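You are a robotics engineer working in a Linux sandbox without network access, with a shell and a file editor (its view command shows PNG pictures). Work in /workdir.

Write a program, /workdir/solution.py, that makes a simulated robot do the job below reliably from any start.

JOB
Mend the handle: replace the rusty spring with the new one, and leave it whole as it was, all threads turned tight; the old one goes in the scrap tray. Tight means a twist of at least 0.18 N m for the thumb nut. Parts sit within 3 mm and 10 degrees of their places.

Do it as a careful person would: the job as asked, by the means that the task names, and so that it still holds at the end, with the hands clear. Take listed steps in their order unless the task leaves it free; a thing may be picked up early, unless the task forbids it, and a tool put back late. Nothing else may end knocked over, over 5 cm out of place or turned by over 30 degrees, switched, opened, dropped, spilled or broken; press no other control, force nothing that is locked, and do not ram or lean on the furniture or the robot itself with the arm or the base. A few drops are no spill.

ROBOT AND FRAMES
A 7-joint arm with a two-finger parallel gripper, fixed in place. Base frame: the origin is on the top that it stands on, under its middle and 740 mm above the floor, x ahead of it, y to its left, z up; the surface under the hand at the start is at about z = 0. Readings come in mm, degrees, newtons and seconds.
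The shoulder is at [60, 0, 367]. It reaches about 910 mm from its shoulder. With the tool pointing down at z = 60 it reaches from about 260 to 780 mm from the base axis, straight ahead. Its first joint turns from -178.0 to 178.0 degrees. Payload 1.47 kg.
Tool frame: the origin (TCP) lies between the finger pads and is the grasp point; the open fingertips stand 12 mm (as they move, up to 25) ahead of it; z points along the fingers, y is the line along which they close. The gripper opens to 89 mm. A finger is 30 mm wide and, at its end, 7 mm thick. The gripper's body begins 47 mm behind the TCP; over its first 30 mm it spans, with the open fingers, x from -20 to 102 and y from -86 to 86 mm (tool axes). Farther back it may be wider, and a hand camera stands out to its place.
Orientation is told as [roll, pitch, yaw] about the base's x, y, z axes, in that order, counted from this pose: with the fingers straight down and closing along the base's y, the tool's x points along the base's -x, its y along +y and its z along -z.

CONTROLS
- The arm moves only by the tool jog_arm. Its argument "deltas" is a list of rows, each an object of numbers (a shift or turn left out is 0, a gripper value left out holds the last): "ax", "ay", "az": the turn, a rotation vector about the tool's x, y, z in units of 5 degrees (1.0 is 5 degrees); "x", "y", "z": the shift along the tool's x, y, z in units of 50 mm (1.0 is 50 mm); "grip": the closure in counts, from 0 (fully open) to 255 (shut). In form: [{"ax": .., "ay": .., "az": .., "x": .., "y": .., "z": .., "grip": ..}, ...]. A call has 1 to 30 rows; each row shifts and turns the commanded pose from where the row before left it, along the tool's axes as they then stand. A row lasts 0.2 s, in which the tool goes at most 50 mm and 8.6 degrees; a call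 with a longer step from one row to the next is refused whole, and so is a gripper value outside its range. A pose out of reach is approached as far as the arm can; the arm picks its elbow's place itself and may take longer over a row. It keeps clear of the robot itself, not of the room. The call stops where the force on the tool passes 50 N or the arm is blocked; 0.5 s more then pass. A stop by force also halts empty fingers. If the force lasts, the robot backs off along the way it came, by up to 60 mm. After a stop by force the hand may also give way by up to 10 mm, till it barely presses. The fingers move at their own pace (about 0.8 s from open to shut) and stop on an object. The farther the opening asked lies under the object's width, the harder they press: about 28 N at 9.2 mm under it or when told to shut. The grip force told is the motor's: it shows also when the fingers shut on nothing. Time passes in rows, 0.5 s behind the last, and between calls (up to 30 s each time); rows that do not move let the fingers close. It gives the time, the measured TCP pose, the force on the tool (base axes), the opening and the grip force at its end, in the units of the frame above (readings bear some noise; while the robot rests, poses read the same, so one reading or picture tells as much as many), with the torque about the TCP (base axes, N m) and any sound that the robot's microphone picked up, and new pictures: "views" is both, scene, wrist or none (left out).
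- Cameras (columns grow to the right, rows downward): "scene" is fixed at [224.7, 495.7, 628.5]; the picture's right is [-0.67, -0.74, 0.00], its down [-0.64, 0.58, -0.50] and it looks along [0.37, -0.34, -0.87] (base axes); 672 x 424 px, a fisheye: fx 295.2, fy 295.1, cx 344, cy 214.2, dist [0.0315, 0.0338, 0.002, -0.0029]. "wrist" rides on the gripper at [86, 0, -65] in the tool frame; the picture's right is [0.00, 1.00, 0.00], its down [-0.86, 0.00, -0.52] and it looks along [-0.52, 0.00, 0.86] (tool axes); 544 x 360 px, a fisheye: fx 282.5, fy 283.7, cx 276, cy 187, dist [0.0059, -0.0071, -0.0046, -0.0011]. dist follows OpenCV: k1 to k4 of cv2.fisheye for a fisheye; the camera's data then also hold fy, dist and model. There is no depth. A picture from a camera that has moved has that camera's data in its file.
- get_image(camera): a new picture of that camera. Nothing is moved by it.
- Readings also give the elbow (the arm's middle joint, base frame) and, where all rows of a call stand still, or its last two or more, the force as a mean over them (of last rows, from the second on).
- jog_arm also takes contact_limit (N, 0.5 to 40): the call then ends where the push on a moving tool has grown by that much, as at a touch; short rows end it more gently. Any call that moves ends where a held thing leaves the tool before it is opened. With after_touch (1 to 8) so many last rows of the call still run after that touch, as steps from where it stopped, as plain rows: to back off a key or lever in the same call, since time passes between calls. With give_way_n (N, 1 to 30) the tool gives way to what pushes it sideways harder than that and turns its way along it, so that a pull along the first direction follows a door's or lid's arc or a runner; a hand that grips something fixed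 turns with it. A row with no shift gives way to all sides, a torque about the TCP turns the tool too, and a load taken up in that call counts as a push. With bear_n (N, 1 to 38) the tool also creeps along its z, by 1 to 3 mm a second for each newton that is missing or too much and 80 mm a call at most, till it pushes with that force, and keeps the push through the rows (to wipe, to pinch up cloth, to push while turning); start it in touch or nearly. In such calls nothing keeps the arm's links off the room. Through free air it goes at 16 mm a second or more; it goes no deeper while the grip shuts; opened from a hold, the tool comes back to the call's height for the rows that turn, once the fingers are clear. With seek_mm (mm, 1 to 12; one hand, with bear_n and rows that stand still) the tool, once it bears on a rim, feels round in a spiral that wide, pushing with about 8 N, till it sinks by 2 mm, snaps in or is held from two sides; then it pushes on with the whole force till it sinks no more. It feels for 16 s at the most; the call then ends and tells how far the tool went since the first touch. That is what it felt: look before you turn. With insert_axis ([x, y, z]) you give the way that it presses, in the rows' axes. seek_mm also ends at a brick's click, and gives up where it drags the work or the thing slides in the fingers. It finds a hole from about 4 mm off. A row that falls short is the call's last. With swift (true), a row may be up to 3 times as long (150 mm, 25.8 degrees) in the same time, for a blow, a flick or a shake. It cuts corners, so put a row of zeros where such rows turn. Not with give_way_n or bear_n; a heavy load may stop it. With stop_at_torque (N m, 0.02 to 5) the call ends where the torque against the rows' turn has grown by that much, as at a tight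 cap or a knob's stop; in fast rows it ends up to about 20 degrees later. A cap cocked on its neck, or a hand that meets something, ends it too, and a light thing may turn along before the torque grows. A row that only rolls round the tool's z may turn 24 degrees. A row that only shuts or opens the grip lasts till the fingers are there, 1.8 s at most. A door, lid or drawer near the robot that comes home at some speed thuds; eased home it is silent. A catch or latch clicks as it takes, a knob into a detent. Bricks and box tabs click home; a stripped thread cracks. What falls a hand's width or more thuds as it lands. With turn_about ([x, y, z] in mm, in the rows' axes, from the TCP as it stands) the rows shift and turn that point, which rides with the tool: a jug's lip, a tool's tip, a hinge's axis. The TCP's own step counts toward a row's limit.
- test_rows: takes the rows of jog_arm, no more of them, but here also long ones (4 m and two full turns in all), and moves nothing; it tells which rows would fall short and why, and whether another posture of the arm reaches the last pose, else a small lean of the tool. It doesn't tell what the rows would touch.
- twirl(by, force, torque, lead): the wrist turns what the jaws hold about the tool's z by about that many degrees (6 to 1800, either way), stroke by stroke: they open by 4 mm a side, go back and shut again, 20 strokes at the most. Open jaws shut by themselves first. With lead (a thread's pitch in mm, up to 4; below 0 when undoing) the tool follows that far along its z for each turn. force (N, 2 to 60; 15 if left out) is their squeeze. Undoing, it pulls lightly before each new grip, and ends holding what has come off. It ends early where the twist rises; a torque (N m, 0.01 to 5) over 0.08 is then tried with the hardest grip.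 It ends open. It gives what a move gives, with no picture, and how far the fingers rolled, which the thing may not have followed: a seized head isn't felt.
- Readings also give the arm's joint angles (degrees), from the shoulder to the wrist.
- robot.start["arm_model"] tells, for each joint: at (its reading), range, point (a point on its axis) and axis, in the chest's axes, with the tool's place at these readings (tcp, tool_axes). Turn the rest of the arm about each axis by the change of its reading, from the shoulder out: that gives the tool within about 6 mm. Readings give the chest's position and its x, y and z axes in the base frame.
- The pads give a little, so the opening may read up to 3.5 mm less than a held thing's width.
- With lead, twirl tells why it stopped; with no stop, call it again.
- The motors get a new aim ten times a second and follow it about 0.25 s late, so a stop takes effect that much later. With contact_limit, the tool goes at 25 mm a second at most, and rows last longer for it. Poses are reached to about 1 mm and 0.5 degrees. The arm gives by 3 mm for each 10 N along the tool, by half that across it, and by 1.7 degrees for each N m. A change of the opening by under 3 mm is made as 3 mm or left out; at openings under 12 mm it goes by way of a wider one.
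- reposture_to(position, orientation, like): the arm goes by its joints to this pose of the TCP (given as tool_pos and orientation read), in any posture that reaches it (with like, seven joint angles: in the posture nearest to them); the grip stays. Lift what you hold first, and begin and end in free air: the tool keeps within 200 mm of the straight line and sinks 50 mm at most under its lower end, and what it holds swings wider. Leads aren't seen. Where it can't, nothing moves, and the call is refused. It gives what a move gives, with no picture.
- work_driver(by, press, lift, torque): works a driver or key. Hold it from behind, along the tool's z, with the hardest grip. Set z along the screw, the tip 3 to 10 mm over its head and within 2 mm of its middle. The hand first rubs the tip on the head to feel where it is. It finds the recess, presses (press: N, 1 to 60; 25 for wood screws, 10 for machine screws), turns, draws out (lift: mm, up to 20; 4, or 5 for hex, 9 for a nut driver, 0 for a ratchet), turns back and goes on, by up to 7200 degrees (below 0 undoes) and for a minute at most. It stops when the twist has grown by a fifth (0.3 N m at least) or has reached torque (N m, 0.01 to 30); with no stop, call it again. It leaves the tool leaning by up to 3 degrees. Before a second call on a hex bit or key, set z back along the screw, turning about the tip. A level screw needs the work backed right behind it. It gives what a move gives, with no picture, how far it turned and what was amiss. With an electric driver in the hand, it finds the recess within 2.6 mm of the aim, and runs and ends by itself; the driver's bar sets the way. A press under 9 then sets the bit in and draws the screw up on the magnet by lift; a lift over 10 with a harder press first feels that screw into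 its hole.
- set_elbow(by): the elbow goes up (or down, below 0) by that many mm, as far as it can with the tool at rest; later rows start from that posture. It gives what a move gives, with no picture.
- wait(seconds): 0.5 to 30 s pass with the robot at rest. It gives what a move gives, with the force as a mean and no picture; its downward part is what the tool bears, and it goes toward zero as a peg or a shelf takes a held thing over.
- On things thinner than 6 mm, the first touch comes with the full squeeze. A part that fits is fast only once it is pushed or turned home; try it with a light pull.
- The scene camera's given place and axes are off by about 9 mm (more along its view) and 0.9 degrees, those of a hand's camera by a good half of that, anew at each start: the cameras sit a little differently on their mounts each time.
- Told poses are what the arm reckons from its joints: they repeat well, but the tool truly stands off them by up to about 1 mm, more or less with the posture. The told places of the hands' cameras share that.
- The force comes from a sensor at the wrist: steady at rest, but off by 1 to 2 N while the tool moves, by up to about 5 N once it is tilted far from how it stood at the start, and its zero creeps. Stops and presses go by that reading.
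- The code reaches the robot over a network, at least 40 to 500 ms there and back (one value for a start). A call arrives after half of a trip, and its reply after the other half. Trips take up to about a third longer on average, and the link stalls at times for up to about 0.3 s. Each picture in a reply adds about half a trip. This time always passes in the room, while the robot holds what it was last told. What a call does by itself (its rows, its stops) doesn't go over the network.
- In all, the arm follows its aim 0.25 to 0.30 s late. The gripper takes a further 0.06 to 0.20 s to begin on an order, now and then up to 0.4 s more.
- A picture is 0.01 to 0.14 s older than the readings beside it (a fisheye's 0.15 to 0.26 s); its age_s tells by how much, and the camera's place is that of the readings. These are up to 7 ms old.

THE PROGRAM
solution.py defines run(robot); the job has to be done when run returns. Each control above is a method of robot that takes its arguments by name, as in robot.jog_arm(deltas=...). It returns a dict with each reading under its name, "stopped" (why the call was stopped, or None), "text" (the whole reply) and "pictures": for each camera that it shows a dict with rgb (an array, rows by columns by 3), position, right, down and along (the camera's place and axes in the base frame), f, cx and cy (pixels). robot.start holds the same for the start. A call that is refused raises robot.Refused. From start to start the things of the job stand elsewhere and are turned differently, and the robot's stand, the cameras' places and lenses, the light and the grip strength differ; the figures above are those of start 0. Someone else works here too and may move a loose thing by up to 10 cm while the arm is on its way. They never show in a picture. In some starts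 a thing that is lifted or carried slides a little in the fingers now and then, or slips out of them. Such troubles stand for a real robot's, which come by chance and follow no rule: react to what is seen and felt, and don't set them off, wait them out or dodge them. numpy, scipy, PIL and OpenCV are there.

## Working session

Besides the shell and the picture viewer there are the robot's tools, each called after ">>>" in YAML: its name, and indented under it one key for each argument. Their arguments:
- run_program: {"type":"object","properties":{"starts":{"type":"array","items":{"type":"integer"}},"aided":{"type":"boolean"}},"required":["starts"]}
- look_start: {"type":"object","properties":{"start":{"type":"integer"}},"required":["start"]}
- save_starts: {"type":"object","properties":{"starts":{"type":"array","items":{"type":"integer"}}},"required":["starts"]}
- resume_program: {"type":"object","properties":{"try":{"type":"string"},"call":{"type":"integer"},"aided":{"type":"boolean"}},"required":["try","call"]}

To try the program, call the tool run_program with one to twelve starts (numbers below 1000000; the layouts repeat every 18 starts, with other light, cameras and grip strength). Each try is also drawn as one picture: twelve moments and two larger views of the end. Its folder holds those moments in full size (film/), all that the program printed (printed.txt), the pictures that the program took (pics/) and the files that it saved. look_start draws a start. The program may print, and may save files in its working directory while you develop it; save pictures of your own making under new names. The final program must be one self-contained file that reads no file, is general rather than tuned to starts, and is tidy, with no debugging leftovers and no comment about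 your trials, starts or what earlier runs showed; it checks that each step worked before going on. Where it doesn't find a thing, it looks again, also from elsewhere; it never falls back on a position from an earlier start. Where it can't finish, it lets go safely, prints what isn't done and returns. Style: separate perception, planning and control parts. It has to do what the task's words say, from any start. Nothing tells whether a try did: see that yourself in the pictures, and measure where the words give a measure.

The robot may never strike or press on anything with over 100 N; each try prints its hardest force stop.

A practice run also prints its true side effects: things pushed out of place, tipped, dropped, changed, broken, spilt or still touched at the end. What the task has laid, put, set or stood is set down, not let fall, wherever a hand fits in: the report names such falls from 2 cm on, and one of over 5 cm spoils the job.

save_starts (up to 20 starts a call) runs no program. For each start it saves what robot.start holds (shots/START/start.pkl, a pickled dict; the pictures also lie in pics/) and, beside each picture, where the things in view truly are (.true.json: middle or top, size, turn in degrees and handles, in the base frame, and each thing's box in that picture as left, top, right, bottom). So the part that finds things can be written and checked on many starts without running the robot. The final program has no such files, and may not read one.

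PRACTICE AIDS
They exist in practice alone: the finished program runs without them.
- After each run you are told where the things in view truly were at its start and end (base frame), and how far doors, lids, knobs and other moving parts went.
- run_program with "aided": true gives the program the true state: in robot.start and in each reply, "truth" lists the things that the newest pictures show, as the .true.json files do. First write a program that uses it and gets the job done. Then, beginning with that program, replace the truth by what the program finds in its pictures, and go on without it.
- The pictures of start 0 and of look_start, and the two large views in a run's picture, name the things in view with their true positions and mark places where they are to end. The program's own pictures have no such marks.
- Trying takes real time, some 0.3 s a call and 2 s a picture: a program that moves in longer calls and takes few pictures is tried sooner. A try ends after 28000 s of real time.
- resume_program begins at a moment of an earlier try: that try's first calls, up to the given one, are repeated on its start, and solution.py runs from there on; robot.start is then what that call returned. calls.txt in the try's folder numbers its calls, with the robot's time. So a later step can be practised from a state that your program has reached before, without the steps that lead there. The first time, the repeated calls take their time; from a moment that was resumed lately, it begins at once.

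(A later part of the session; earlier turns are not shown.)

```bash
cd /workdir && cat src/c_planning.py
```

```text
# ======================================================================================== planning

TRAVEL_HEIGHTS = (150, 190, 240, 320)
HOVER = 45.0
LEAN_RANGE = (-28.0, 58.0)
LEAFLET_SLOPE, LEAFLET_HEIGHT = 1.9, 270.0
ROBOT_COLUMN = box(Frame(), -40, 160, -100, 100, 0, 450)
ROBOT_PLINTH = box(Frame(), -180, 180, -175, 175, 0, 55)


class Item:
    """One loose thing: its part, its seat if it has one, and its pose (None while it is lost or held)."""

    def __init__(self, part, seat=None, pose=None):
        self.part, self.seat, self.pose, self.last_pose = part, seat, pose, pose

    def lose(self, last_pose=None):
        self.pose, self.last_pose = None, last_pose or self.pose or self.last_pose

    def at(self, place, distance=4.0):
        return self.pose is not None and np.linalg.norm(self.pose.pos - place.pos) < distance and self.pose.tilt < 12

    def stands_on_table(self):
        return self.pose is not None and self.pose.tilt < 1 and abs(self.pose.pos[2] - self.part.stand) < 1


class Site:
    """What is known to stand on the table, and which hand poses have turned out badly.

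    In the `bumps` the fingers met something unseen; the arm can't get to those `out_of_reach`.
    """

    def __init__(self, handle, table):
        self.handle, self.table = handle, table
        self.fixture = fixture_boxes(handle)
        beside_robot = [(x, y, 0) for x in range(-120, 151, 30) for y in (-150, 150)]
        self.robot = [ROBOT_COLUMN] + [ROBOT_PLINTH] * bool(np.mean(self.room(beside_robot) > 20) < 0.15)
        self.nuts = [Item(NUT, handle @ seat, handle @ seat) for seat in NUT_SEATS]
        self.bridge = Item(BRIDGE, handle @ BRIDGE_SEAT, handle @ BRIDGE_SEAT)
        self.tongue = Item(TONGUE, handle @ TONGUE_SEAT, handle @ TONGUE_SEAT)
        self.old_spring = Item(OLD_SPRING, handle @ SPRING_SEAT, handle @ SPRING_SEAT)
        self.new_spring = Item(NEW_SPRING, handle @ SPRING_SEAT)
        self.tray = Item(TRAY)
        self.bumps, self.out_of_reach = [], []
        self.items = [*self.nuts, self.bridge, self.tongue, self.old_spring, self.new_spring, self.tray]

    def others(self, *without):
        return [item for item in self.items if item.pose is not None and item not in without]

    def boxes(self, *without):
        boxes = [*self.fixture, *self.robot]
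        for item in self.others(*without):
            if item is self.tray:
                base, (x, y) = item.pose.at_height(0), TRAY.rim.max(0)[:2]
                boxes += [box(base, -x, x, -y, y, 0, TRAY_FLOOR)]
                boxes += [box(base, -x, x, at - 2, at + 2, 0, TRAY.height) for at in (2 - y, y - 2)]
                boxes += [box(base, at - 2, at + 2, -y, y, 0, TRAY.height) for at in (2 - x, x - 2)]
            else:
                boxes.append(part_box(item.part, item.pose))
        return boxes

    def blockers(self):
        """The bulky boxes that can hide something."""
        return [b for b in self.fixture if b.frame.pos[2] > 20 and b.half.max() > 15]

    def supports(self):
        """The level faces on which a loose part can lie."""
        return [box(self.handle, -330, 330, -330, 230, -1, 0), box(self.handle, -104, 104, -41, 41, 0, 8),
                box(self.handle, -88, 88, -22, 22, 55, 61), box(self.handle, -51, 51, -18, 38, 85, 94)]

    def room(self, points):
        """Distance to the nearest spot that the survey did not show as bare table."""
        cells = np.searchsorted(self.table.axis[:-1], self.handle.local(points)[..., :2])
        return self.table.room[cells[..., 1], cells[..., 0]]

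    def before_leaflet(self, points):
        p = self.handle.local(points)
        face = np.interp(p[..., 0], self.table.axis, self.table.leaflet_foot) + p[..., 2] / LEAFLET_SLOPE
        return np.maximum(0.88 * (face - p[..., 1]), p[..., 2] - LEAFLET_HEIGHT)

    def clearance(self, hands, shape, *without):
        """Least distance from the hand to anything else, for each of several hand poses.

        Heights are known better than places, so a gap above something counts four times.
        """
        points = np.array([hand(shape[:, :3]) for hand in hands])
        radii, middle = shape[:, 3], points.mean((0, 1))
        least = np.minimum(4 * (points[..., 2] - radii), self.before_leaflet(points) - radii)
        extent = apart(points, middle).max() + radii.max() + 30
        for b in self.boxes(*without):
            if apart(b.frame.pos, middle) < extent + np.hypot(*b.half[:2]):
                p = b.frame.local(points)
                beside = np.linalg.norm(np.maximum(np.abs(p[..., :2]) - b.half[:2], 0), axis=-1)
                least = np.minimum(least, np.maximum(beside - radii, 4 * (p[..., 2] - b.half[2] - radii)))
        return least.min(1)

    def fits(self, part, pose):
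        """Whether a part could lie like this without cutting into the jig."""
        rim = pose(part.rim[part.outer])
        inside = np.any([(np.abs(b.frame.local(rim)) < b.half - [2, 2, 0]).all(1) for b in self.fixture], 0)
        return inside.mean() < 0.12

    def strain(self, hand):
        """The strain of a pose, infinite if the wrist would be much as in one that is out of reach."""
        barred = any(np.linalg.norm(hand(FLANGE) - other(FLANGE)) < 25 for other in self.out_of_reach)
        return np.inf if barred else strain(hand)

    def in_tray(self, pose):
        return self.tray.pose is not None and TRAY.hull(self.tray.pose.local(pose.pos)) < -5 and pose.pos[2] < 22

    def work_yaw(self):
        """Of the two headings along the handle, the one that keeps the camera away from the robot."""
        return min((self.handle.yaw, self.handle.yaw + 180), key=lambda yaw: abs(wrap(yaw - easy_yaw(self.handle.pos))))


def hand_shape(gap, closed=None):
    """Spheres (x, y, z, radius) in the hand frame that cover the hand while it shuts from gap to closed."""
    spheres = []
    for opening, side, x in itertools.product({gap, closed or gap}, (-1, 1), (-15, -5, 5, 15)):
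        tip = -finger_length(opening)
        section = ((0, tip), (7, tip), (12, tip + 5), (15, tip + 20), (0, 0), (28, 12), (38, 30), (42, 47), (0, 47))
        spheres += [(x, side * (opening / 2 + y), z, 0) for y, z in section]
    spheres += [(0, y, 68, 21) for y in (-50, -25, 0, 25, 50)] + [(x, 0, 68, 20) for x in (-30, -58, -86)]
    spheres += [(0, y, z, 42) for y in (-26, 26) for z in (115, 165)] + [(35, 0, 132, 34)]
    spheres += [(0, 0, z, 62) for z in (215, 275)]
    return np.array(spheres, float)


def easy_yaw(pos):
    """The heading at which the last joint is in the middle of its range: the camera points outward."""
    return float(bearing(pos - SHOULDER)) + 180


def strain(hand):
    """Near 0 for an easy arm posture, over 2 for an awkward one, infinite for one to keep out of."""
    upper_arm, forearm, forearm_offset = 297.7, 351.2, 12.8
    flange, down = hand(FLANGE) - SHOULDER, -hand.rot[:, 2]
    outward = compass(bearing(flange))
    wrist = flange - 76 * unit(outward - down * (outward @ down))
    span, twist = np.linalg.norm(wrist), abs(wrap(hand.yaw - easy_yaw(hand.pos)))
    if twist > 160 or not 140 < span < 635:
        return np.inf
    corner = np.arccos((forearm ** 2 + span ** 2 - upper_arm ** 2) / (2 * forearm * span))
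    bend = np.degrees(np.arcsin(wrist[2] / span) - corner - np.arctan2(down[2], down @ outward)) - forearm_offset
    sideways = abs(np.cross(outward, down)[2])
    return (twist / 130) ** 4 + max(0, 230 - span) / 40 + max(0, span - 560) / 30 + max(0, 15 - bend) / 15 + sideways


def backed_off(hand, distance=HOVER):
    return hand @ Frame(distance * UP)


def within_reach(pos, nearest):
    """The same point, moved toward or away from the robot until the hand can stand over it with ease."""
    radius = apart(pos, SHOULDER)
    return pos + compass(bearing(pos - SHOULDER)) * (np.clip(radius, nearest, 660) - radius)


def search_poses(start):
    """High poses, fanning out from where the arm stands, that between them show all the table in reach."""
    for turn in (0, 35, -35, 70, -70, 105, -105, 140, -140):
        azimuth = bearing(start.pos - SHOULDER) + turn
        if abs(azimuth) < 125:
            for pitch in (24, 4):
                yield Frame(SHOULDER + 340 * compass(azimuth), turned(azimuth + 180, pitch)).at_height(420)


def survey_poses(handle):
    """Looks at the handle and the table around it from all sides."""
    for turn, shift, height in ((0, 0, 260), (-70, 0, 205), (-135, 0, 205), (-35, 110, 225),
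                                (35, -110, 225), (70, 0, 205), (135, 0, 205)):
        pos = within_reach(handle([shift, 0, height]), 300)
        yield Frame(pos, turned(easy_yaw(pos) + turn))


def handle_poses(handle, yaw, turns, height):
    return [Frame(handle.pos, turned(yaw + turn)).at_height(height) for turn in turns]


def close_poses(site, pos):
    """Three looks down at a spot, from the side on which the jig hides least of it."""
    local = site.handle.local(pos)
    toward_jig = site.handle([np.clip(local[0], -75, 75), 0, 0]) - pos
    above = within_reach(np.array([pos[0], pos[1], TRAVEL_HEIGHTS[0]]), 250)
    middle = np.clip(wrap(bearing(toward_jig) - easy_yaw(above)), -95, 95) if 8 < np.hypot(*toward_jig[:2]) < 80 else 0
    for turn in (-55, 0, 55):
        hands = [Frame(above, turned(easy_yaw(above) + middle + turn)).at_height(z) for z in TRAVEL_HEIGHTS]
        yield next((h for h, gap in zip(hands, site.clearance(hands, hand_shape(89))) if gap > 15), hands[-1])


def route(site, start, goal, shape):
    """Waypoints from start to goal: straight if that is clear, else up, across and down."""
    def clear(a, b):
        first, last = a.angles, b.angles
        for hand, angles in ((a, first), (b, last)):
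            angles[0] = easy_yaw(hand.pos) + wrap(angles[0] - easy_yaw(hand.pos))
        hands = [Frame(pos, turned(*angles))
                 for pos, angles in zip(np.linspace(a.pos, b.pos, 14), np.linspace(first, last, 14))]
        return site.clearance(hands, shape).min() > 12

    if clear(start, goal):
        return [goal]
    for height in TRAVEL_HEIGHTS:
        up, over = (hand.at_height(max(height, hand.pos[2])) for hand in (start, goal))
        if clear(up, over):
            break
    return [hand for hand, end in ((up, start), (over, goal)) if hand.pos[2] > end.pos[2] + 2] + [goal]


Grasp = namedtuple('Grasp', 'hand width gap')
Drag = namedtuple('Drag', 'hand shift')
SetDown = namedtuple('SetDown', 'hand')


def grip_frame(part, grip):
    """The hand in the part's frame."""
    return Frame([grip.x, grip.y, finger_length(grip.width) - part.depth], turned(grip.turn))


def usual_grip(part):
    return grip_frame(part, part.grips[0])


def held_squarely(part, held):
    """Whether a part lies in the hand much as in the usual grip."""
    off = held.pos - usual_grip(part).inverse().pos
    askew = 0 if part.round else abs(wrap(2 * held.yaw)) / 2
    return held.tilt < 6 and askew < 10 and abs(off[0]) < 3 and abs(off[2]) < 3


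def seated_hand(site, part, seat, held):
    """The hand pose that has a part, held at `held` in the hand frame, lie in its seat."""
    if part.round:
        rot = turned(site.work_yaw())
        return Frame(seat.pos - rot @ held.pos, rot)
    return seat @ held.inverse()


def hand_for_seat(site, item):
    """The easiest hand pose that grips an item in its seat."""
    holds = [(usual_grip(item.part) @ Frame(rot=turned(turn))).inverse() for turn in (0, 180)]
    return min((seated_hand(site, item.part, item.seat, held) for held in holds), key=strain)


def best_rest(part, held):
    """The hand's lean that sets a held round part down as near to upright as it can, and how it then lies.

    A quarter turn is all that the hand can give at a time, and the fingertips have to stay above
    the table, so the part may come to lie on its side (90 or -90) or upside down (180).
    """
    in_hand = np.degrees(np.arctan2(held.rot[0, 2], held.rot[2, 2]))
    tips = np.array([[x, 0, -finger_length(part.width)] for x in (-15, 15)]) - held.pos
    uprights, tips_at = ((0,), 12) if part.hub else ((0, 180), 22)
    for lie in (*uprights, 90, -90, 180):
        needed = wrap(lie - in_hand)
        lean = float(np.clip(needed, *LEAN_RANGE))
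        rot = turned(0, lean)
        if abs(needed - lean) < tips_at and (tips @ rot[2]).min() + part.rest(rot @ held.rot) > -2:
            return lean, 0 if lie in uprights else lie
    return 0.0, 180


def flat_grasps(site, item):
    """(cost, hand pose, width) for each way to grip a plate; it costs to stray from the usual grip."""
    for (rank, grip), turn in itertools.product(enumerate(item.part.grips), (0, 180)):
        hand = grip_frame(item.part, grip) @ Frame(rot=turned(turn))
        at_seat = strain(seated_hand(site, item.part, item.seat, hand.inverse()))
        yield (5 + rank / 4 if rank else min(at_seat, 5)), item.pose @ hand, grip.width


def round_grasps(item):
    """The same for a round part. It costs most to take it so that it can't be set down upright."""
    part, pose, length = item.part, item.pose, finger_length(item.part.width)
    for spin in range(0, 360, 15):
        across = pose.rot @ compass(spin)
        if abs(across[2]) > 0.5:
            continue
        up = unit(UP - across * across[2])
        upright = np.column_stack([np.cross(across, up), across, up])
        along_axis = np.degrees(np.arctan2(*(pose.rot[:, 2] @ upright)[::2]))
        for lean in {0, -12, 12, -25, 25, LEAN_RANGE[1], round(along_axis) * (abs(along_axis) < 28)}:
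            rot = upright @ turned(0, lean)
            askew = np.degrees(np.arccos(min(1, abs(rot[:, 2] @ pose.rot[:, 2]))))
            steep = lean == LEAN_RANGE[1]
            for x, higher in [(-12, part.depth - 2.5)] if steep else itertools.product((0, -9, 9), (0, 2.5, 6)):
                hand = Frame(pose.pos + rot @ [x, 0, length - part.depth + higher], rot)
                odd = askew > 5 or x or higher > 4
                cost = 3 * bool(odd) + (2 if steep else abs(lean) / 25 + abs(x) / 20 + higher / 6)
                yield cost + abs(best_rest(part, hand.inverse() @ pose)[1]) / 15, hand, part.width


def much_alike(hand, other):
    """Whether two hand poses have the fingertips in nearly the same places."""
    tips = np.array([[0, -20, -24], [0, 20, -24]])
    return min(apart(hand(tips), other(tips[::order])).max() for order in (1, -1)) < 12


def plan_grasp(site, item, *without):
    """The easiest grasp that keeps clear of everything else, or None."""
    part, best, least = item.part, None, np.inf
    options = [(cost, site.strain(hand), hand, width) for cost, hand, width in
               (round_grasps(item) if part.round else flat_grasps(site, item))]
    options = sorted(((cost + awkward, hand, width) for cost, awkward, hand, width in options if awkward < 7),
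                     key=lambda option: option[0])
    size = 60 if part.round else 1
    for spare, first in itertools.product((16, 9), range(0, len(options), size)):
        batch = options[first:first + size]
        lowest, _, width = batch[0]
        if lowest > least:
            continue
        sweeps = [backed_off(hand, d) for _, hand, _ in batch for d in (0 if part.round else 3.5, 20, HOVER)]
        gaps = site.clearance(sweeps, hand_shape(width + spare, width), item, *without).reshape(-1, 3).min(1)
        for (cost, hand, _), gap in zip(batch, gaps):
            cost += (spare < 16) + max(0, 9 - gap) / 3 + 4 * sum(much_alike(hand, bump) for bump in site.bumps)
            if gap > 2 and cost < least:
                best, least = Grasp(hand, width, width + spare), cost
    return best


def shifts_into_open(site, item):
    """Level shifts along which an item can slide, those that end farthest from anything first."""
    body = item.pose(np.vstack([item.part.corners, item.part.rim]))
    boxes = [b for b in site.boxes(item) if b.frame.pos[2] + b.half[2] > body[:, 2].min() + 3]
    rated = []
    distances = (25,) if site.in_tray(item.pose) else (25, 60)
    for distance, angle in itertools.product(distances, range(0, 360, 30)):
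        shift = distance * compass(site.handle.yaw + angle)
        path = body + np.linspace(0.2, 1, 5)[:, None, None] * shift
        beyond = np.array([np.abs(b.frame.local(path)) - b.half for b in boxes])
        leaflet = site.before_leaflet(path[-1]).min()
        if beyond.max(-1).min() > -2 and leaflet > 0:
            spare = min(beyond[:, -1, :, :2].max(-1).min(), leaflet / 2, 45)
            rated.append((spare + min(site.room(item.pose.pos + shift), 40) / 5, shift))
    return [shift for _, shift in sorted(rated, key=lambda r: -r[0])]


def drag_holds(site, item):
    """(cost, spot, hand pose) for each way to set a corner of the shut fingers on top of an item."""
    corners = item.pose(item.part.corners)
    top = corners[corners[:, 2] > corners[:, 2].max() - 1.5]
    middle, edge = top.mean(0), top[::-(-len(top) // 8)]
    spots = [middle, *(edge + 5 * unit(middle - edge))]
    leans = [(6, 0), (22, 0), (40, 0), (6, 18), (6, -18), (6, 35), (6, -35)]
    for spot, yaw, (pitch, roll), side in itertools.product(spots, range(0, 360, 30), leans, (1, -1)):
        rot = turned(yaw, side * pitch, roll)
        hand = Frame(spot - rot @ [15 * side, -7 * np.sign(roll), -finger_length(0)], rot)
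        yield site.strain(hand) + hand.tilt / 40 + 2 * apart(spot, middle) / item.part.radius, spot, hand


def plan_drag(site, item):
    """A hand pose that bears on an item and the shift that draws it into the open, or None."""
    def gaps(holds, shifts):
        sweeps = [backed_off(hand, d).shifted(s) for _, _, hand in holds for s in shifts for d in (0, 20, HOVER)]
        return site.clearance(sweeps, hand_shape(0), item).reshape(len(holds), -1).min(1) if holds else []

    holds = sorted((hold for hold in drag_holds(site, item) if hold[0] < 8), key=lambda hold: hold[0])
    holds = [hold for hold, gap in zip(holds, gaps(holds, [np.zeros(3)])) if gap > 2][:80]
    for shift in shifts_into_open(site, item)[:10]:
        options = [(cost + max(0, 9 - gap) / 2 + unit(shift) @ (spot - item.pose.pos) / item.part.radius, hand)
                   for (cost, spot, hand), gap in zip(holds, gaps(holds, [0 * shift, shift / 2, shift])) if gap > 2]
        if options:
            return Drag(min(options, key=lambda option: option[0])[1], shift)
    return None


def way_out(site, item):
    """The least level shift that takes a part out from under anything that overhangs it."""
    part, pos = item.part, item.pose.pos
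    over = [b for b in site.boxes(item) if b.frame.pos[2] - b.half[2] > pos[2] + part.height / 2]
    for distance, angle in itertools.product(range(0, 30, 3), range(0, 360, 45)):
        shift = distance * compass(site.handle.yaw + angle)
        rim = item.pose(part.rim[part.outer]) + shift
        if all((np.abs(b.frame.local(rim))[:, :2] - b.half[:2]).max(1).min() > 4 for b in over):
            return shift
    return np.zeros(3)


def set_down_options(site, part, held, spots, height, lean, lie):
    """(cost, hand poses) for each spot and heading: the pose that lets go, then perhaps that of the next grip."""
    yaw = site.work_yaw() if part.round else seated_hand(site, part, site.handle, held).yaw
    for (spot, cost), turn in itertools.product(spots, (0, 45, -45, 90, -90, 135, -135, 180)):
        stretch = np.interp(apart(spot, SHOULDER), [670, 720], [0, 9]) * part.round
        outward = bearing(spot - SHOULDER)
        rot = turned(outward, -stretch) @ turned(yaw + turn - outward, lean)
        level = rot if part.round else rot @ turned(held.yaw) @ held.rot.T
        middle = np.array([spot[0], spot[1], height + part.rest(level @ held.rot)])
        hands = [Frame(middle - level @ held.pos, level)]
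        if lie and not height:
            hands.append(backed_off(Frame(middle + 14 * UP, turned(yaw + turn + 180 * (lie < 0), LEAN_RANGE[1])), 15))
        elif abs(lean) > 5 and not height:
            hands.append(Frame(middle, turned(yaw + turn)) @ usual_grip(part))
        yield cost + sum(map(site.strain, hands)) + abs(turn) / 90, hands


def plan_set_down(site, part, held, gap, spots, height, *without):
    """How to set a held part down at the best of several (spot, cost) pairs, or None.

    On the table, a round part is turned as far toward upright as there is room for.
    """
    as_held, shape = (0.0, 0), hand_shape(gap + 20)
    best = best_rest(part, held) if part.round else as_held
    if height and abs(best[0]) > 30:
        best = as_held
    for lean, lie in dict.fromkeys([best, as_held]):
        options = set_down_options(site, part, held, spots, height, lean, lie)
        for cost, hands in sorted(options, key=lambda option: option[0]):
            sweeps = [backed_off(hand, d).shifted(8 * UP) for hand in hands for d in (4, 20, HOVER)]
            if cost < np.inf and site.clearance(sweeps, shape, *without).min() > 12:
                return SetDown(hands[0])
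    return None


def probing_offsets(step):
    """Level offsets on a six-sided net, from the middle outward."""
    rings = ((1, range(0, 360, 60)), (1.73, range(30, 360, 60)), (2, range(0, 360, 60)))
    return [np.zeros(3)] * 2 + [step * radius * compass(angle) for radius, angles in rings for angle in angles]


def free_spots(site, part, avoid):
    """(spot, cost) for spots of bare table with room for the part and the fingers; near and roomy is cheap."""
    axis = np.arange(-300, 301, 20.0)
    spots = level_grid(site.handle, axis, axis, 0).reshape(-1, 3)
    spare = np.min([site.room(spots)] + [item.part.hull(item.pose.levelled().local(spots))
                                         for item in site.others()], 0) - part.radius
    free = spare > 30
    for b in [*site.fixture, *site.robot]:
        free &= (np.abs(b.frame.local(spots))[:, :2] - b.half[:2]).max(1) > part.radius + 35
    for spot in avoid:
        free &= apart(spots, spot) > 80
    costs = apart(spots, site.handle.pos) / 100 + (site.handle.local(spots)[:, 1] > 0) + np.maximum(55 - spare, 0) / 40
    return list(zip(spots[free], costs[free]))
```

```bash
cd /workdir && cat src/d_control.py
```

```text
# ========================================================================================= control

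LOWEST_ELBOW = 400.0


class Trouble(Exception):
    """A step went wrong in a way that another try may mend."""


class Dropped(Trouble):
    """The held part has left the fingers."""


class NotFound(Trouble):
    """A search has shown no sign of a thing."""


class NoRoom(Trouble):
    """A part lies where the fingers can't get round it."""


class Cramped(Trouble):
    """The arm's posture kept it from reaching a pose."""


def unwound(goal, angles_now):
    """The goal's yaw, pitch and roll, with the yaw counted so that the last joint stays within its range."""
    angles = goal.angles
    about = angles_now[0] if abs(wrap(angles[0] - angles_now[0])) < 6 else easy_yaw(goal.pos)
    angles[0] = about + wrap(angles[0] - about)
    return angles


def rows_between(pos, angles, goal_pos, goal_angles, step, turn):
    """The robot's relative rows for a straight move, each of `step` mm and `turn` degrees at the most."""
    count = int(np.ceil(max(1, np.linalg.norm(goal_pos - pos) / step, np.abs(goal_angles - angles).sum() / turn)))
    tools = [turned(*a) @ TOOL_FROM_HAND for a in np.linspace(angles, goal_angles, count + 1)]
    rows = []
    for before, after in zip(tools, tools[1:]):
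        shift = (goal_pos - pos) @ before / count / 50
        rotation = np.degrees(Rotation.from_matrix(before.T @ after).as_rotvec()) / 5
        rows.append(dict(zip(('x', 'y', 'z', 'ax', 'ay', 'az'), map(float, (*shift, *rotation)))))
    return rows


class Arm:
    """Moves the hand to poses in the base frame by way of the robot's relative rows."""

    def __init__(self, robot):
        self.robot = robot
        self._adopt(robot.start)

    @property
    def hand(self):
        return hand_frame(self.reply)

    @property
    def aim(self):
        return Frame(self.aim_pos, turned(*self.aim_angles))

    @property
    def gap(self):
        return self.reply['finger_gap']

    @property
    def wrist_flipped(self):
        """With the wrist bent over backward, the joints soon come to their ends."""
        return self.reply['joint angles'][5] < -35

    def _adopt(self, reply):
        """After the robot has moved by itself, go on from the pose that it reports."""
        self.reply = reply
        self.aim_pos, self.aim_angles = self.hand.pos, self.hand.angles
        about = easy_yaw(self.aim_pos) - reply['joint angles'][6]
        self.aim_angles[0] = about + wrap(self.aim_angles[0] - about)

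    def _call(self, control, **arguments):
        try:
            self.reply = control(**arguments)
        except self.robot.Refused as refusal:
            self._adopt(self.reply)
            raise Trouble(f'a call was refused: {refusal}') from refusal
        if self.reply['stopped']:
            self._adopt(self.reply)
            if 'left the tool' in self.reply['stopped']:
                raise Dropped('the part slipped out of the fingers')
        return self.reply['stopped']

    def reaches(self, waypoints):
        """Whether the arm could go through these poses from where it stands. Nothing moves."""
        rows, pos, angles = [], self.aim_pos, self.aim_angles
        for goal in waypoints:
            rows += rows_between(pos, angles, goal.pos, unwound(goal, angles), step=300, turn=30)
            pos, angles = goal.pos, unwound(goal, angles)
        try:
            return not self.robot.test_rows(deltas=rows).get('would fall short')
        except self.robot.Refused:
            return False

    def move(self, goal, step=35.0, touch=None):
        """Go straight to goal, `step` mm a row. With touch (N), stop at a contact and return True."""
        angles, guard = unwound(goal, self.aim_angles), dict(contact_limit=touch) if touch else {}
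        rows = rows_between(self.aim_pos, self.aim_angles, goal.pos, angles, step, turn=8)
        for first in range(0, len(rows), 30):
            stopped = self._call(self.robot.jog_arm, deltas=rows[first:first + 30], **guard)
            if stopped and touch:
                return True
            if stopped:
                raise Trouble(f'the arm was stopped: {stopped}')
        off, askew = self.hand.pos - goal.pos, wrap(self.hand.angles - angles)
        if np.linalg.norm(off) > 6 or np.abs(askew).max() > 4:
            self._adopt(self.reply)
            raise Cramped('the arm did not reach its pose')
        self.aim_pos, self.aim_angles = goal.pos + 0.6 * off, angles + 0.6 * askew
        if not touch and self.reply['elbow'][2] < LOWEST_ELBOW:
            self._call(self.robot.set_elbow, by=150)
        return False

    def settle(self, goal):
        """Go to goal and work off what the joints leave of the way."""
        for _ in range(3):
            self.move(goal)
            if apart(self.hand.pos, goal.pos) < 0.45 and np.abs(wrap(self.hand.angles - goal.angles)).max() < 0.4:
                break

    def feel_down(self, goal, early=0.0):
        """Go gently to goal, expecting a touch no more than `early` mm before it. Returns how far short it ended."""
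        def short():
            return float((self.hand.pos - goal.pos) @ goal.rot[:, 2])

        if short() > early + 8:
            self.move(backed_off(goal, early + 6), step=5, touch=6)
        for limit in (3, 5):
            if not self.move(goal, step=2, touch=limit) or short() < early + 1:
                break
        return short()

    def rise(self, distance, step=8.0):
        self.move(backed_off(self.aim, distance), step)

    def relax(self):
        """Get high above the table, by whichever way is open, and into an easy posture."""
        azimuth = float(bearing(self.hand.pos - SHOULDER))
        free = Frame(SHOULDER + 400 * compass(azimuth), turned(azimuth + 180)).at_height(380)
        for high_enough in (330, 330, 195):
            for waypoint in (self.aim.at_height(free.pos[2]), Frame(free.pos, self.aim.rot)):
                with contextlib.suppress(Cramped):
                    self.move(waypoint, 25, touch=20)
            if self.hand.pos[2] > high_enough:
                self._call(self.robot.reposture_to, position=free.pos.tolist(), orientation=[0, 0, float(free.yaw)],
                           like=[azimuth, 0, 0, 110, 0, 70, 0])
                self._adopt(self.reply)
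                return

    def grip(self, gap):
        counts = int(np.clip(round((88.9 - gap) / 0.349), 0, 255))
        self._call(self.robot.jog_arm, deltas=[dict(grip=counts), {}, {}])

    def seek(self, width):
        """Bear down and feel round for the hole."""
        self._call(self.robot.jog_arm, deltas=[{}] * 10, bear_n=6, seek_mm=width)
        self._adopt(self.reply)

    def twirl(self, **arguments):
        """Returns how far the fingers rolled and why they stopped."""
        stopped = self._call(self.robot.twirl, **arguments)
        self._adopt(self.reply)
        return abs(self.reply.get('fingers rolled') or 0.0), stopped or ''

    def picture(self):
        self._call(self.robot.jog_arm, deltas=[{}], views='wrist')
        return self.reply
```

```bash
cd /workdir && sed -n 1,300p src/e_job.py
```

```text
# ============================================================================================= job

TIGHT = 0.3


class Mender:
    """Takes the handle apart, swaps the springs and builds it up again."""

    def __init__(self, robot):
        self.arm = Arm(robot)
        self.mount = np.zeros(6)
        self.site = None
        self.item, self.held, self.width = None, None, 0.0
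        self.bad_spots = []

    # ------------------------------------------------------------------ looking and getting about

    def look(self):
        return View(self.arm.picture(), self.mount)

    def way_to(self, goal):
        shape = hand_shape(self.arm.gap)
        if self.item:
            load = self.held(self.item.part.corners)
            shape = np.vstack([shape, np.c_[load, np.zeros(len(load))]])
        return route(self.site, self.arm.aim, goal, shape) if self.site else [goal]

    def travel(self, goal):
        if self.arm.wrist_flipped and not self.item:
            self.arm.relax()
        for waypoint in self.way_to(goal):
            self.arm.move(waypoint, 25 if self.item else 35)

    def vetted(self, planner, *arguments):
        """The planner's best plan whose hand pose the arm can get to, or None."""
        for _ in range(12):
            plan = planner(self.site, *arguments)
            if plan is None or self.arm.reaches([*self.way_to(backed_off(plan.hand)), backed_off(plan.hand, -2)]):
                return plan
            self.site.out_of_reach.append(plan.hand)
        return None

    def looks_from(self, poses):
        views = []
        for pose in poses:
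            self.travel(pose)
            views.append(self.look())
        return views

    def sightings_of_handle(self):
        if self.arm.reply.get('pictures'):
            yield spot_handle(View(self.arm.reply, self.mount))
        for pose in search_poses(self.arm.hand):
            self.arm.move(self.arm.aim.at_height(max(340, self.arm.aim.pos[2])))
            yield spot_handle(self.looks_from([pose])[0])

    def survey(self):
        """Find the handle, calibrate the camera on it and the table around it, and map that table."""
        for rough in filter(None, self.sightings_of_handle()):
            self.arm.move(self.arm.aim.at_height(max(330, self.arm.aim.pos[2])))
            poses = list(survey_poses(rough))
            self.arm.move(poses[0].at_height(330))
            views = self.looks_from(poses)
            self.mount, grain = calibrate_mount(views, rough.pos)
            handle = measure_handle(views, next(filter(None, map(spot_handle, views)), rough))
            if handle is None or len(grain) < 60:
                continue
            close = self.looks_from(handle_poses(handle, easy_yaw(handle.pos), (120, 0, -120), 140))
            nuts = match_nuts(views + close, handle)
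            self.mount, _ = adjust_mount(views + close, np.vstack([grain, nuts, nuts]), self.mount, 0.7)
            handle = measure_handle(close, handle) or handle
            self.site = Site(handle, map_table(views, handle))
            for item in (self.site.tray, self.site.new_spring):
                item.pose = next((fit.pose for fit in self.candidates(item, views)), None)
            return
        raise Trouble('the handle was not found')

    def candidates(self, item, views):
        """Where the views may show an item, the likeliest first."""
        site, part = self.site, item.part

        def allowed(points):
            free = site.before_leaflet(points) > 0
            for other in site.others(item):
                if other.part.colour == part.colour and other is not site.tray:
                    free &= np.linalg.norm(points - other.pose.pos, axis=-1) > 20
            return free

        supports = site.supports()[:1 if item is site.tray else None]
        fits = [fit_lying(part, views, guess, site.blockers())
                for guess in part_guesses(part, views, supports, site.blockers(), allowed)]
        likely = [fit for fit in fits if fit.score > 0.3 and site.fits(part, fit.pose)]
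        return sorted(likely, key=lambda fit: -fit.score)

    def inspect(self, item, guess):
        """Look at a spot from three sides, and note the item's pose if it is there."""
        views = self.looks_from(close_poses(self.site, guess.pos))
        fit = fit_any_pose(item.part, views, guess, self.site.blockers())
        found = convincing(item.part, fit) and self.site.fits(item.part, fit.pose)
        if found:
            item.pose = resting_pose(item.part, fit.pose, item.pose or item.last_pose or guess)
        return found

    def search(self, item):
        """Look for an item whose place isn't known: in its seat, then all round the handle."""
        site = self.site
        item.lose()
        self.arm.grip(89)
        if item.seat and self.inspect(item, item.seat):
            return
        for shift in (0, -170, 170):
            views = self.looks_from(survey_poses(site.handle @ Frame([shift, -abs(shift) / 3, 0])))
            site.tray.pose = next((fit.pose for fit in self.candidates(site.tray, views)), site.tray.pose)
            if item is site.tray and item.pose is not None:
                return
            for candidate in self.candidates(item, views)[:3]:
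                if self.inspect(item, candidate.pose):
                    return
        raise NotFound(f'the {item.part.name} was not found')

    def locate(self, item):
        """Make sure of an item's pose: look where it was last, then everywhere."""
        if item.pose is None or not self.inspect(item, item.pose):
            self.search(item)

    def fit_in_seat(self, item, doubt):
        """Look at the handle from three sides, and fit the item near its seat."""
        self.arm.grip(70)
        views = self.looks_from(handle_poses(self.site.handle, self.site.work_yaw(), (-45, 45, 0), TRAVEL_HEIGHTS[0]))
        blockers = self.site.fixture if item.part is NEW_SPRING else ()
        return fit_pose(item.part, views, item.seat, (doubt, doubt, 1.5, 0, 0, 0 if item.part.round else 3), blockers)

    def confirm_seated(self, item):
        fit = self.fit_in_seat(item, 1.5)
        item.pose = fit.pose
        seated = fit.score > 0.35 and item.at(item.seat, 3) and abs(wrap(fit.pose.yaw - item.seat.yaw)) < 9
        item.pose = item.seat
        if not seated:
            item.lose()
            raise Trouble(f'the {item.part.name} is not seen in its place')

    # ------------------------------------------------------------------------- taking and putting

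    def clasp(self, item, width):
        """Shut the fingers on an item and note how it lies in them."""
        self.arm.grip(width - 12)
        if not -5 < self.arm.gap - width < 3:
            item.lose()
            raise Trouble(f'the fingers missed the {item.part.name}')
        self.hold(item, width)

    def hold(self, item, width):
        self.item, self.held, self.width = item, self.arm.hand.inverse() @ item.pose, width
        item.lose()

    def release(self, spare=12):
        item, self.item = self.item, None
        item.pose = self.arm.hand @ self.held
        self.arm.grip(self.width + spare)
        self.arm.rise(HOVER)

    def fingers_empty(self):
        return self.arm.gap < self.width - 7

    def check_grip(self):
        if self.fingers_empty():
            raise Dropped(f'the {self.item.part.name} is no longer in the fingers')

    def check_hold(self):
        """See that the part still lies in the fingers as it was taken, and measure just how."""
        part, view = self.item.part, self.look()
        self.check_grip()
        expected = view.hand @ self.held
        fit = fit_pose(part, [view], expected, (2.5, 2.5, 0, 0, 0, 0 if part.round else 3))
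        slid = abs(view.hand.local(fit.pose.pos)[0] - self.held.pos[0])
        if fit.score < 0.4 or slid > (1.8 if part is NUT else 3):
            raise Trouble(f'the {part.name} has slid in the fingers')
        self.held = view.hand.inverse() @ fit.pose

    def drag(self, item, hand, shift):
        """Draw an item along under the shut fingertips."""
        arm = self.arm
        arm.grip(0)
        self.travel(backed_off(hand))
        if not arm.move(hand.shifted(5 * UP), step=5, touch=6) and arm.move(hand.shifted(-5 * UP), step=2, touch=3):
            arm.move(arm.aim.shifted(-1.5 * UP), step=2)
            arm.move(arm.aim.shifted(shift), step=4, touch=15)
            item.pose = item.pose.shifted(shift)
        arm.move(backed_off(arm.aim.shifted(3 * UP)), step=8)
        arm.move(arm.aim.at_height(max(TRAVEL_HEIGHTS[0], arm.aim.pos[2])))
        arm.grip(70)

    def find_grasp(self, item):
        """Plan a grasp, first drawing the item into the open if there is no room for one."""
        for _ in range(4):
            grasp = self.vetted(plan_grasp, item)
            if grasp:
                return grasp
            drag = self.vetted(plan_drag, item)
            if drag is None:
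                break
            self.drag(item, *drag)
            self.locate(item)
        item.lose()
        raise NoRoom(f'there is no room to grip the {item.part.name}')

    def hover_over(self, item):
        """Bring the open hand over a loose item. Returns the grasp, corrected by a close look."""
        part = item.part
        for _ in range(4):
            if item.pose is None:
                self.search(item)
            grasp = self.find_grasp(item)
            self.arm.grip(grasp.gap)
            self.travel(backed_off(grasp.hand))
            spread = (2.5, 2.5, 0, 0, 0, 0 if part.round else 4)
            fit = fit_pose(part, [self.look()], item.pose, spread, self.site.blockers())
            if fit.score > (0.45 if item.pose.tilt < 45 else 0.3):
                hand, item.pose = fit.pose @ item.pose.inverse() @ grasp.hand, fit.pose
                return grasp._replace(hand=hand)
            item.lose()
        raise Trouble(f'the {part.name} was not seen from close by')

    def pinch_height(self, hand, width, margin=-0.4):
        """Feel for what a thin plate lies on, and stand so that the shut fingertips are `margin` above it.

        Returns how far above its expected height that support was met.
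        """
        def lengthening():
            return finger_length(width) - finger_length(self.arm.gap)

        short = self.arm.feel_down(backed_off(hand, -lengthening() - 3), early=5)
        above = float((self.arm.hand.pos - hand.pos) @ hand.rot[:, 2]) + lengthening()
        self.arm.move(backed_off(hand, above + margin if short > 0.7 else -1), step=2)
        return above

    def pick_up(self, item):
        """Take a loose item from wherever it lies."""
        arm, part = self.arm, item.part
        hand, width, _ = self.hover_over(item)
        arm.settle(backed_off(hand, HOVER - 10))
        short = arm.feel_down(hand) if part.round else self.pinch_height(hand, width)
        if short > 3:
            self.site.bumps.append(hand)
            item.lose()
            raise Trouble(f'the fingers met something beside the {part.name}')
        shift, on_handle = way_out(self.site, item), item.pose.pos[2] > 60
        self.clasp(item, width)
        if shift.any():
            arm.move(arm.aim.shifted(shift + 3 * UP), step=4, touch=8)
        if on_handle:
            self.lift_off()
        else:
            arm.rise(HOVER)

    def lift_off(self):
        """Draw the held part straight up, clear of the spindle and the studs."""
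        item, aim = self.item, self.arm.aim
        if self.arm.move(aim.at_height(max(TRAVEL_HEIGHTS[0], aim.pos[2] + 15)), step=5, touch=15):
            self.release()
            item.lose()
            raise Trouble(f'the {item.part.name} stuck on its way up')

    def take_from_seat(self, item):
        """Lift the bridge plate, the tongue or a spring off the handle."""
        arm, part, hand = self.arm, item.part, hand_for_seat(self.site, item)
        arm.grip(part.width + 10)
        self.travel(hand.at_height(TRAVEL_HEIGHTS[0]))
        arm.settle(hand.at_height(TRAVEL_HEIGHTS[0] - 8))
        if part is BRIDGE:
            short = self.pinch_height(hand, part.width, margin=1.3)
        else:
            short = arm.feel_down(backed_off(hand, -1 if part is TONGUE else 0))
        if short > 3:
            item.lose()
            raise Trouble(f'the fingers met something above the {part.name}')
        self.clasp(item, part.width)
        self.lift_off()

    def set_down(self, hand):
        """Lower the held part until it stands, and let go. False if something is in the way."""
        self.travel(backed_off(hand))
        if self.arm.feel_down(backed_off(hand, -7), early=11) > (16 if hand.tilt < 5 else 22):
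            self.arm.rise(HOVER)
            return False
        self.check_grip()
        self.release()
        return True

    def park(self):
        """Set the held part down on a free spot of the table."""
        item, part = self.item, self.item.part
        for _ in range(4):
            spots = free_spots(self.site, part, self.bad_spots)
            plan = self.vetted(plan_set_down, part, self.held, self.width, spots, 0)
            if plan is None:
                break
            if self.set_down(plan.hand):
                item.pose = item.pose.at_height(part.rest(item.pose.rot))
                return
```

```bash
cd /workdir && sed -n 300,562p src/e_job.py
```

```text
                return
            self.bad_spots.append(plan.hand.pos)
        raise Trouble(f'no free spot was found for the {part.name}')

    def fetch(self, item):
        """Take a located item in the usual grip, by way of free spots if it lies badly for that."""
        for _ in range(6):
            spot, standing = item.pose.pos, item.stands_on_table()
            self.pick_up(item)
            hand = seated_hand(self.site, item.part, item.seat, self.held)
            if (standing or not item.part.hub) and held_squarely(item.part, self.held) and strain(hand) < 5:
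                return
            if standing:
                self.bad_spots.append(spot)
            self.park()
            self.locate(item)
        raise Trouble(f'the {item.part.name} could not be taken squarely')

    def lower_into(self, seat):
        """Thread the held part over the spindle or the studs until it lies at seat.

        A round part is touched down spot by spot, as a steady push would shove it up in the
        fingers; a plate is borne down and moved round till it sinks.
        """
        arm, part = self.arm, self.item.part
        pin_top = max(b.frame.pos[2] + b.half[2] for b in self.site.fixture if part.hull(seat.local(b.frame.pos)) < 0)
        stroke = pin_top - (seat.pos[2] - part.stand)
        self.travel(seated_hand(self.site, part, seat, self.held).at_height(TRAVEL_HEIGHTS[0]))
        self.check_hold()
        if part.round:
            tries = [(Frame(offset), None) for offset in probing_offsets(1.0 if part is NUT else 2.0)]
        else:
            tries = [(Frame(rot=turned(twist)), width) for twist, width in ((0, 4), (1, 6), (-1, 6), (0, 9))]
        for change, width in tries:
            hand = seated_hand(self.site, part, seat, self.held) @ change
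            arm.settle(backed_off(hand, stroke + 5))
            short = arm.feel_down(backed_off(hand, -3), early=5) - 3
            for _ in range(2):
                if width and short > 2.5:
                    arm.seek(width)
                    short = arm.feel_down(arm.hand.at_height(hand.pos[2] - 3), early=stroke + 4) - 3
            self.check_grip()
            if -2.5 < short <= 2.5:
                return
            arm.move(arm.aim.at_height(hand.pos[2] + stroke + 5), step=5, touch=15)
            if short < 0:
                break
        raise Trouble(f'the {part.name} did not go into its place')

    # ------------------------------------------------------------------------------------ threads

    def turn_nut(self, **arguments):
        """One call of twirl. Returns how far the fingers rolled and why they stopped."""
        rolled, stopped = self.arm.twirl(**arguments)
        if self.arm.gap < NUT.width - 7:
            raise Trouble('the thumb nut is not on its stud')
        self.arm.move(self.arm.hand.levelled())
        return rolled, stopped

    def unscrew(self, nut):
        arm = self.arm
        hand = seated_hand(self.site, NUT, nut.pose, usual_grip(NUT).inverse())
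        nut.lose()
        arm.grip(NUT.width + 16)
        self.travel(hand.at_height(TRAVEL_HEIGHTS[0]))
        arm.settle(hand.at_height(TRAVEL_HEIGHTS[0] - 4))
        if arm.feel_down(hand) > 3:
            raise Trouble('the fingers met something beside the thumb nut')
        for _ in range(6):
            if 'come off' in self.turn_nut(by=-1800, lead=-THREAD_PITCH, force=25)[1]:
                nut.pose = arm.hand @ usual_grip(NUT).inverse()
                self.clasp(nut, NUT.width)
                self.lift_off()
                return
        raise Trouble('the thumb nut did not come off')

    def screw_down(self, nut):
        """Turn the nut that the hand has just set on its stud until it is tight."""
        self.item, total = None, 0.0
        for _ in range(6):
            rolled, stopped = self.turn_nut(by=1800, lead=THREAD_PITCH, force=15, torque=TIGHT)
            total += rolled
            if 'torque asked' in stopped:
                break
        self.arm.move(self.arm.aim.at_height(TRAVEL_HEIGHTS[0]), step=8)
        if 'torque asked' not in stopped or total < 0.7 * 360 * THREAD_LENGTH / THREAD_PITCH:
            raise Trouble('the thumb nut did not run down its thread')
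        self.confirm_seated(nut)

    # -------------------------------------------------------------------------------------- steps

    def on_stud(self, nut):
        lift = nut.pose.pos[2] - nut.seat.pos[2]
        return apart(nut.pose.pos, nut.seat.pos) < 3 and -3 < lift < THREAD_LENGTH + 3 and nut.pose.tilt < 12

    def take(self, item):
        """Get an item into the hand from the handle, or from wherever it has fallen."""
        if item.part is NUT and self.on_stud(item):
            self.unscrew(item)
        elif item.at(item.seat):
            self.take_from_seat(item)
        else:
            self.pick_up(item)

    def take_off(self, item):
        if not item.stands_on_table():
            self.take(item)
            self.park()

    def scrap(self, item):
        """Set the rusty spring down in the tray; if it has fallen in, too, as long as the fingers get at it."""
        site = self.site
        try:
            self.take(item)
        except NoRoom:
            if not site.in_tray(item.last_pose):
                raise
            item.pose = item.last_pose
            return
        for _ in range(3):
            spots = [(site.tray.pose.pos, 0)]
            plan = self.vetted(plan_set_down, item.part, self.held, self.width, spots, TRAY_FLOOR, site.tray)
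            if plan is None:
                break
            self.travel(plan.hand.at_height(TRAVEL_HEIGHTS[0]))
            seen = next((fit.pose for fit in self.candidates(site.tray, [self.look()])), None)
            if seen is None:
                break
            moved, site.tray.pose = apart(seen.pos, site.tray.pose.pos), seen
            if moved < 8 and self.set_down(plan.hand):
                self.locate(item)
                if site.in_tray(item.pose):
                    return
                break
        site.tray.lose()
        raise Trouble('the rusty spring did not get into the scrap tray')

    def centre_spring(self, spring):
        """Push the seated spring to the middle by two grips across each other, between the studs."""
        arm, width = self.arm, spring.part.width
        for turn in (45, -45):
            hand = hand_for_seat(self.site, spring) @ Frame(UP, turned(turn))
            arm.grip(width + 12)
            self.travel(hand.at_height(TRAVEL_HEIGHTS[0]))
            arm.settle(hand.at_height(TRAVEL_HEIGHTS[0] - 20))
            if arm.feel_down(hand) < 3:
                arm.settle(hand)
                self.clasp(spring, width)
                self.release()
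            arm.move(arm.aim.at_height(TRAVEL_HEIGHTS[0]), step=8)

    def fit_spring(self, spring):
        self.locate(spring)
        if not spring.at(spring.seat, 8):
            self.fetch(spring)
            self.lower_into(spring.seat)
            self.release()
        for allowed in (1.5, 2.3, 2.3):
            fit = self.fit_in_seat(spring, 2.5)
            spring.pose = fit.pose
            if fit.score < 0.35 or not spring.at(spring.seat, 8):
                break
            if apart(spring.pose.pos, spring.seat.pos) < allowed:
                return
            self.centre_spring(spring)
        spring.lose()
        raise Trouble('the new spring does not stand in the middle of its seat')

    def fit_plate(self, item):
        self.locate(item)
        if not item.at(item.seat):
            self.fetch(item)
            self.lower_into(item.seat)
            self.release(10)
        self.confirm_seated(item)

    def fit_nut(self, nut):
        self.locate(nut)
        if self.on_stud(nut):
            self.unscrew(nut)
            self.park()
            self.locate(nut)
        self.fetch(nut)
        self.lower_into(nut.seat.shifted(THREAD_LENGTH * UP))
        self.screw_down(nut)

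    def recover(self, trouble):
        """After a failed step: have the hand empty and above the work."""
        arm = self.arm
        if self.item and (isinstance(trouble, Dropped) or self.fingers_empty()):
            self.item.lose(arm.hand @ self.held)
            self.item = None
        if not self.item and (arm.reply['grasp_force'] > 1 or arm.gap < 30):
            arm.grip(max(arm.gap + 8, 34))
        if arm.hand.pos[2] < TRAVEL_HEIGHTS[0] - 2:
            with contextlib.suppress(Cramped):
                arm.move(backed_off(arm.aim, min(HOVER, TRAVEL_HEIGHTS[0] - arm.hand.pos[2])), step=5, touch=20)
                arm.move(arm.aim.at_height(TRAVEL_HEIGHTS[0]), step=5, touch=20)
        if isinstance(trouble, Cramped) or self.site and self.site.out_of_reach:
            arm.relax()
        if self.site:
            self.site.out_of_reach.clear()
        if self.item:
            self.park()

    def find_lost(self, needed):
        """Search for whatever is lost; only the loss of the needed items holds up the work."""
        for item in self.site.items:
            if item.pose is None:
                with contextlib.nullcontext() if item in needed else contextlib.suppress(NotFound):
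                    self.search(item)

    def attempt(self, step, item, tries=8):
        trouble = None
        for _ in range(tries):
            try:
                if trouble:
                    self.recover(trouble)
                self.find_lost(needed=(item, self.site.tray) if step == self.scrap else (item,))
                step(item)
                return
            except Trouble as new:
                print(f'{item.part.name}: {new}')
                trouble = new
        raise trouble

    def steps(self):
        site = self.site
        stack = (*site.nuts, site.bridge, site.tongue)
        return ([(f'take off the {item.part.name}', self.take_off, item) for item in stack]
                + [('put the rusty spring in the scrap tray', self.scrap, site.old_spring),
                   ('fit the new spring', self.fit_spring, site.new_spring)]
                + [(f'refit the {item.part.name}', self.fit_plate, item) for item in (site.tongue, site.bridge)]
                + [('screw the thumb nut tight', self.fit_nut, nut) for nut in site.nuts])

    def withdraw(self):
        self.arm.move(self.arm.aim.at_height(max(TRAVEL_HEIGHTS[2], self.arm.aim.pos[2])))

    def give_up(self, trouble):
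        """Put down whatever is held, on a free spot or else right below the hand, and get clear."""
        with contextlib.suppress(Trouble):
            self.recover(trouble)
        if self.item:
            self.arm.move(self.arm.aim.at_height(10), step=5, touch=4)
            self.release()
        self.withdraw()


def run(robot):
    mender, left = Mender(robot), ['find the handle', 'mend it']
    try:
        mender.survey()
        steps = mender.steps()
        left = [name for name, _, _ in steps]
        for name, step, item in steps:
            mender.attempt(step, item)
            left.remove(name)
        mender.withdraw()
        print('The handle is mended.')
    except Exception as trouble:
        print(f'Stopped because {trouble}. Not done: {"; ".join(left) or "getting the hand clear"}.')
        with contextlib.suppress(Trouble):
            mender.give_up(trouble)
```

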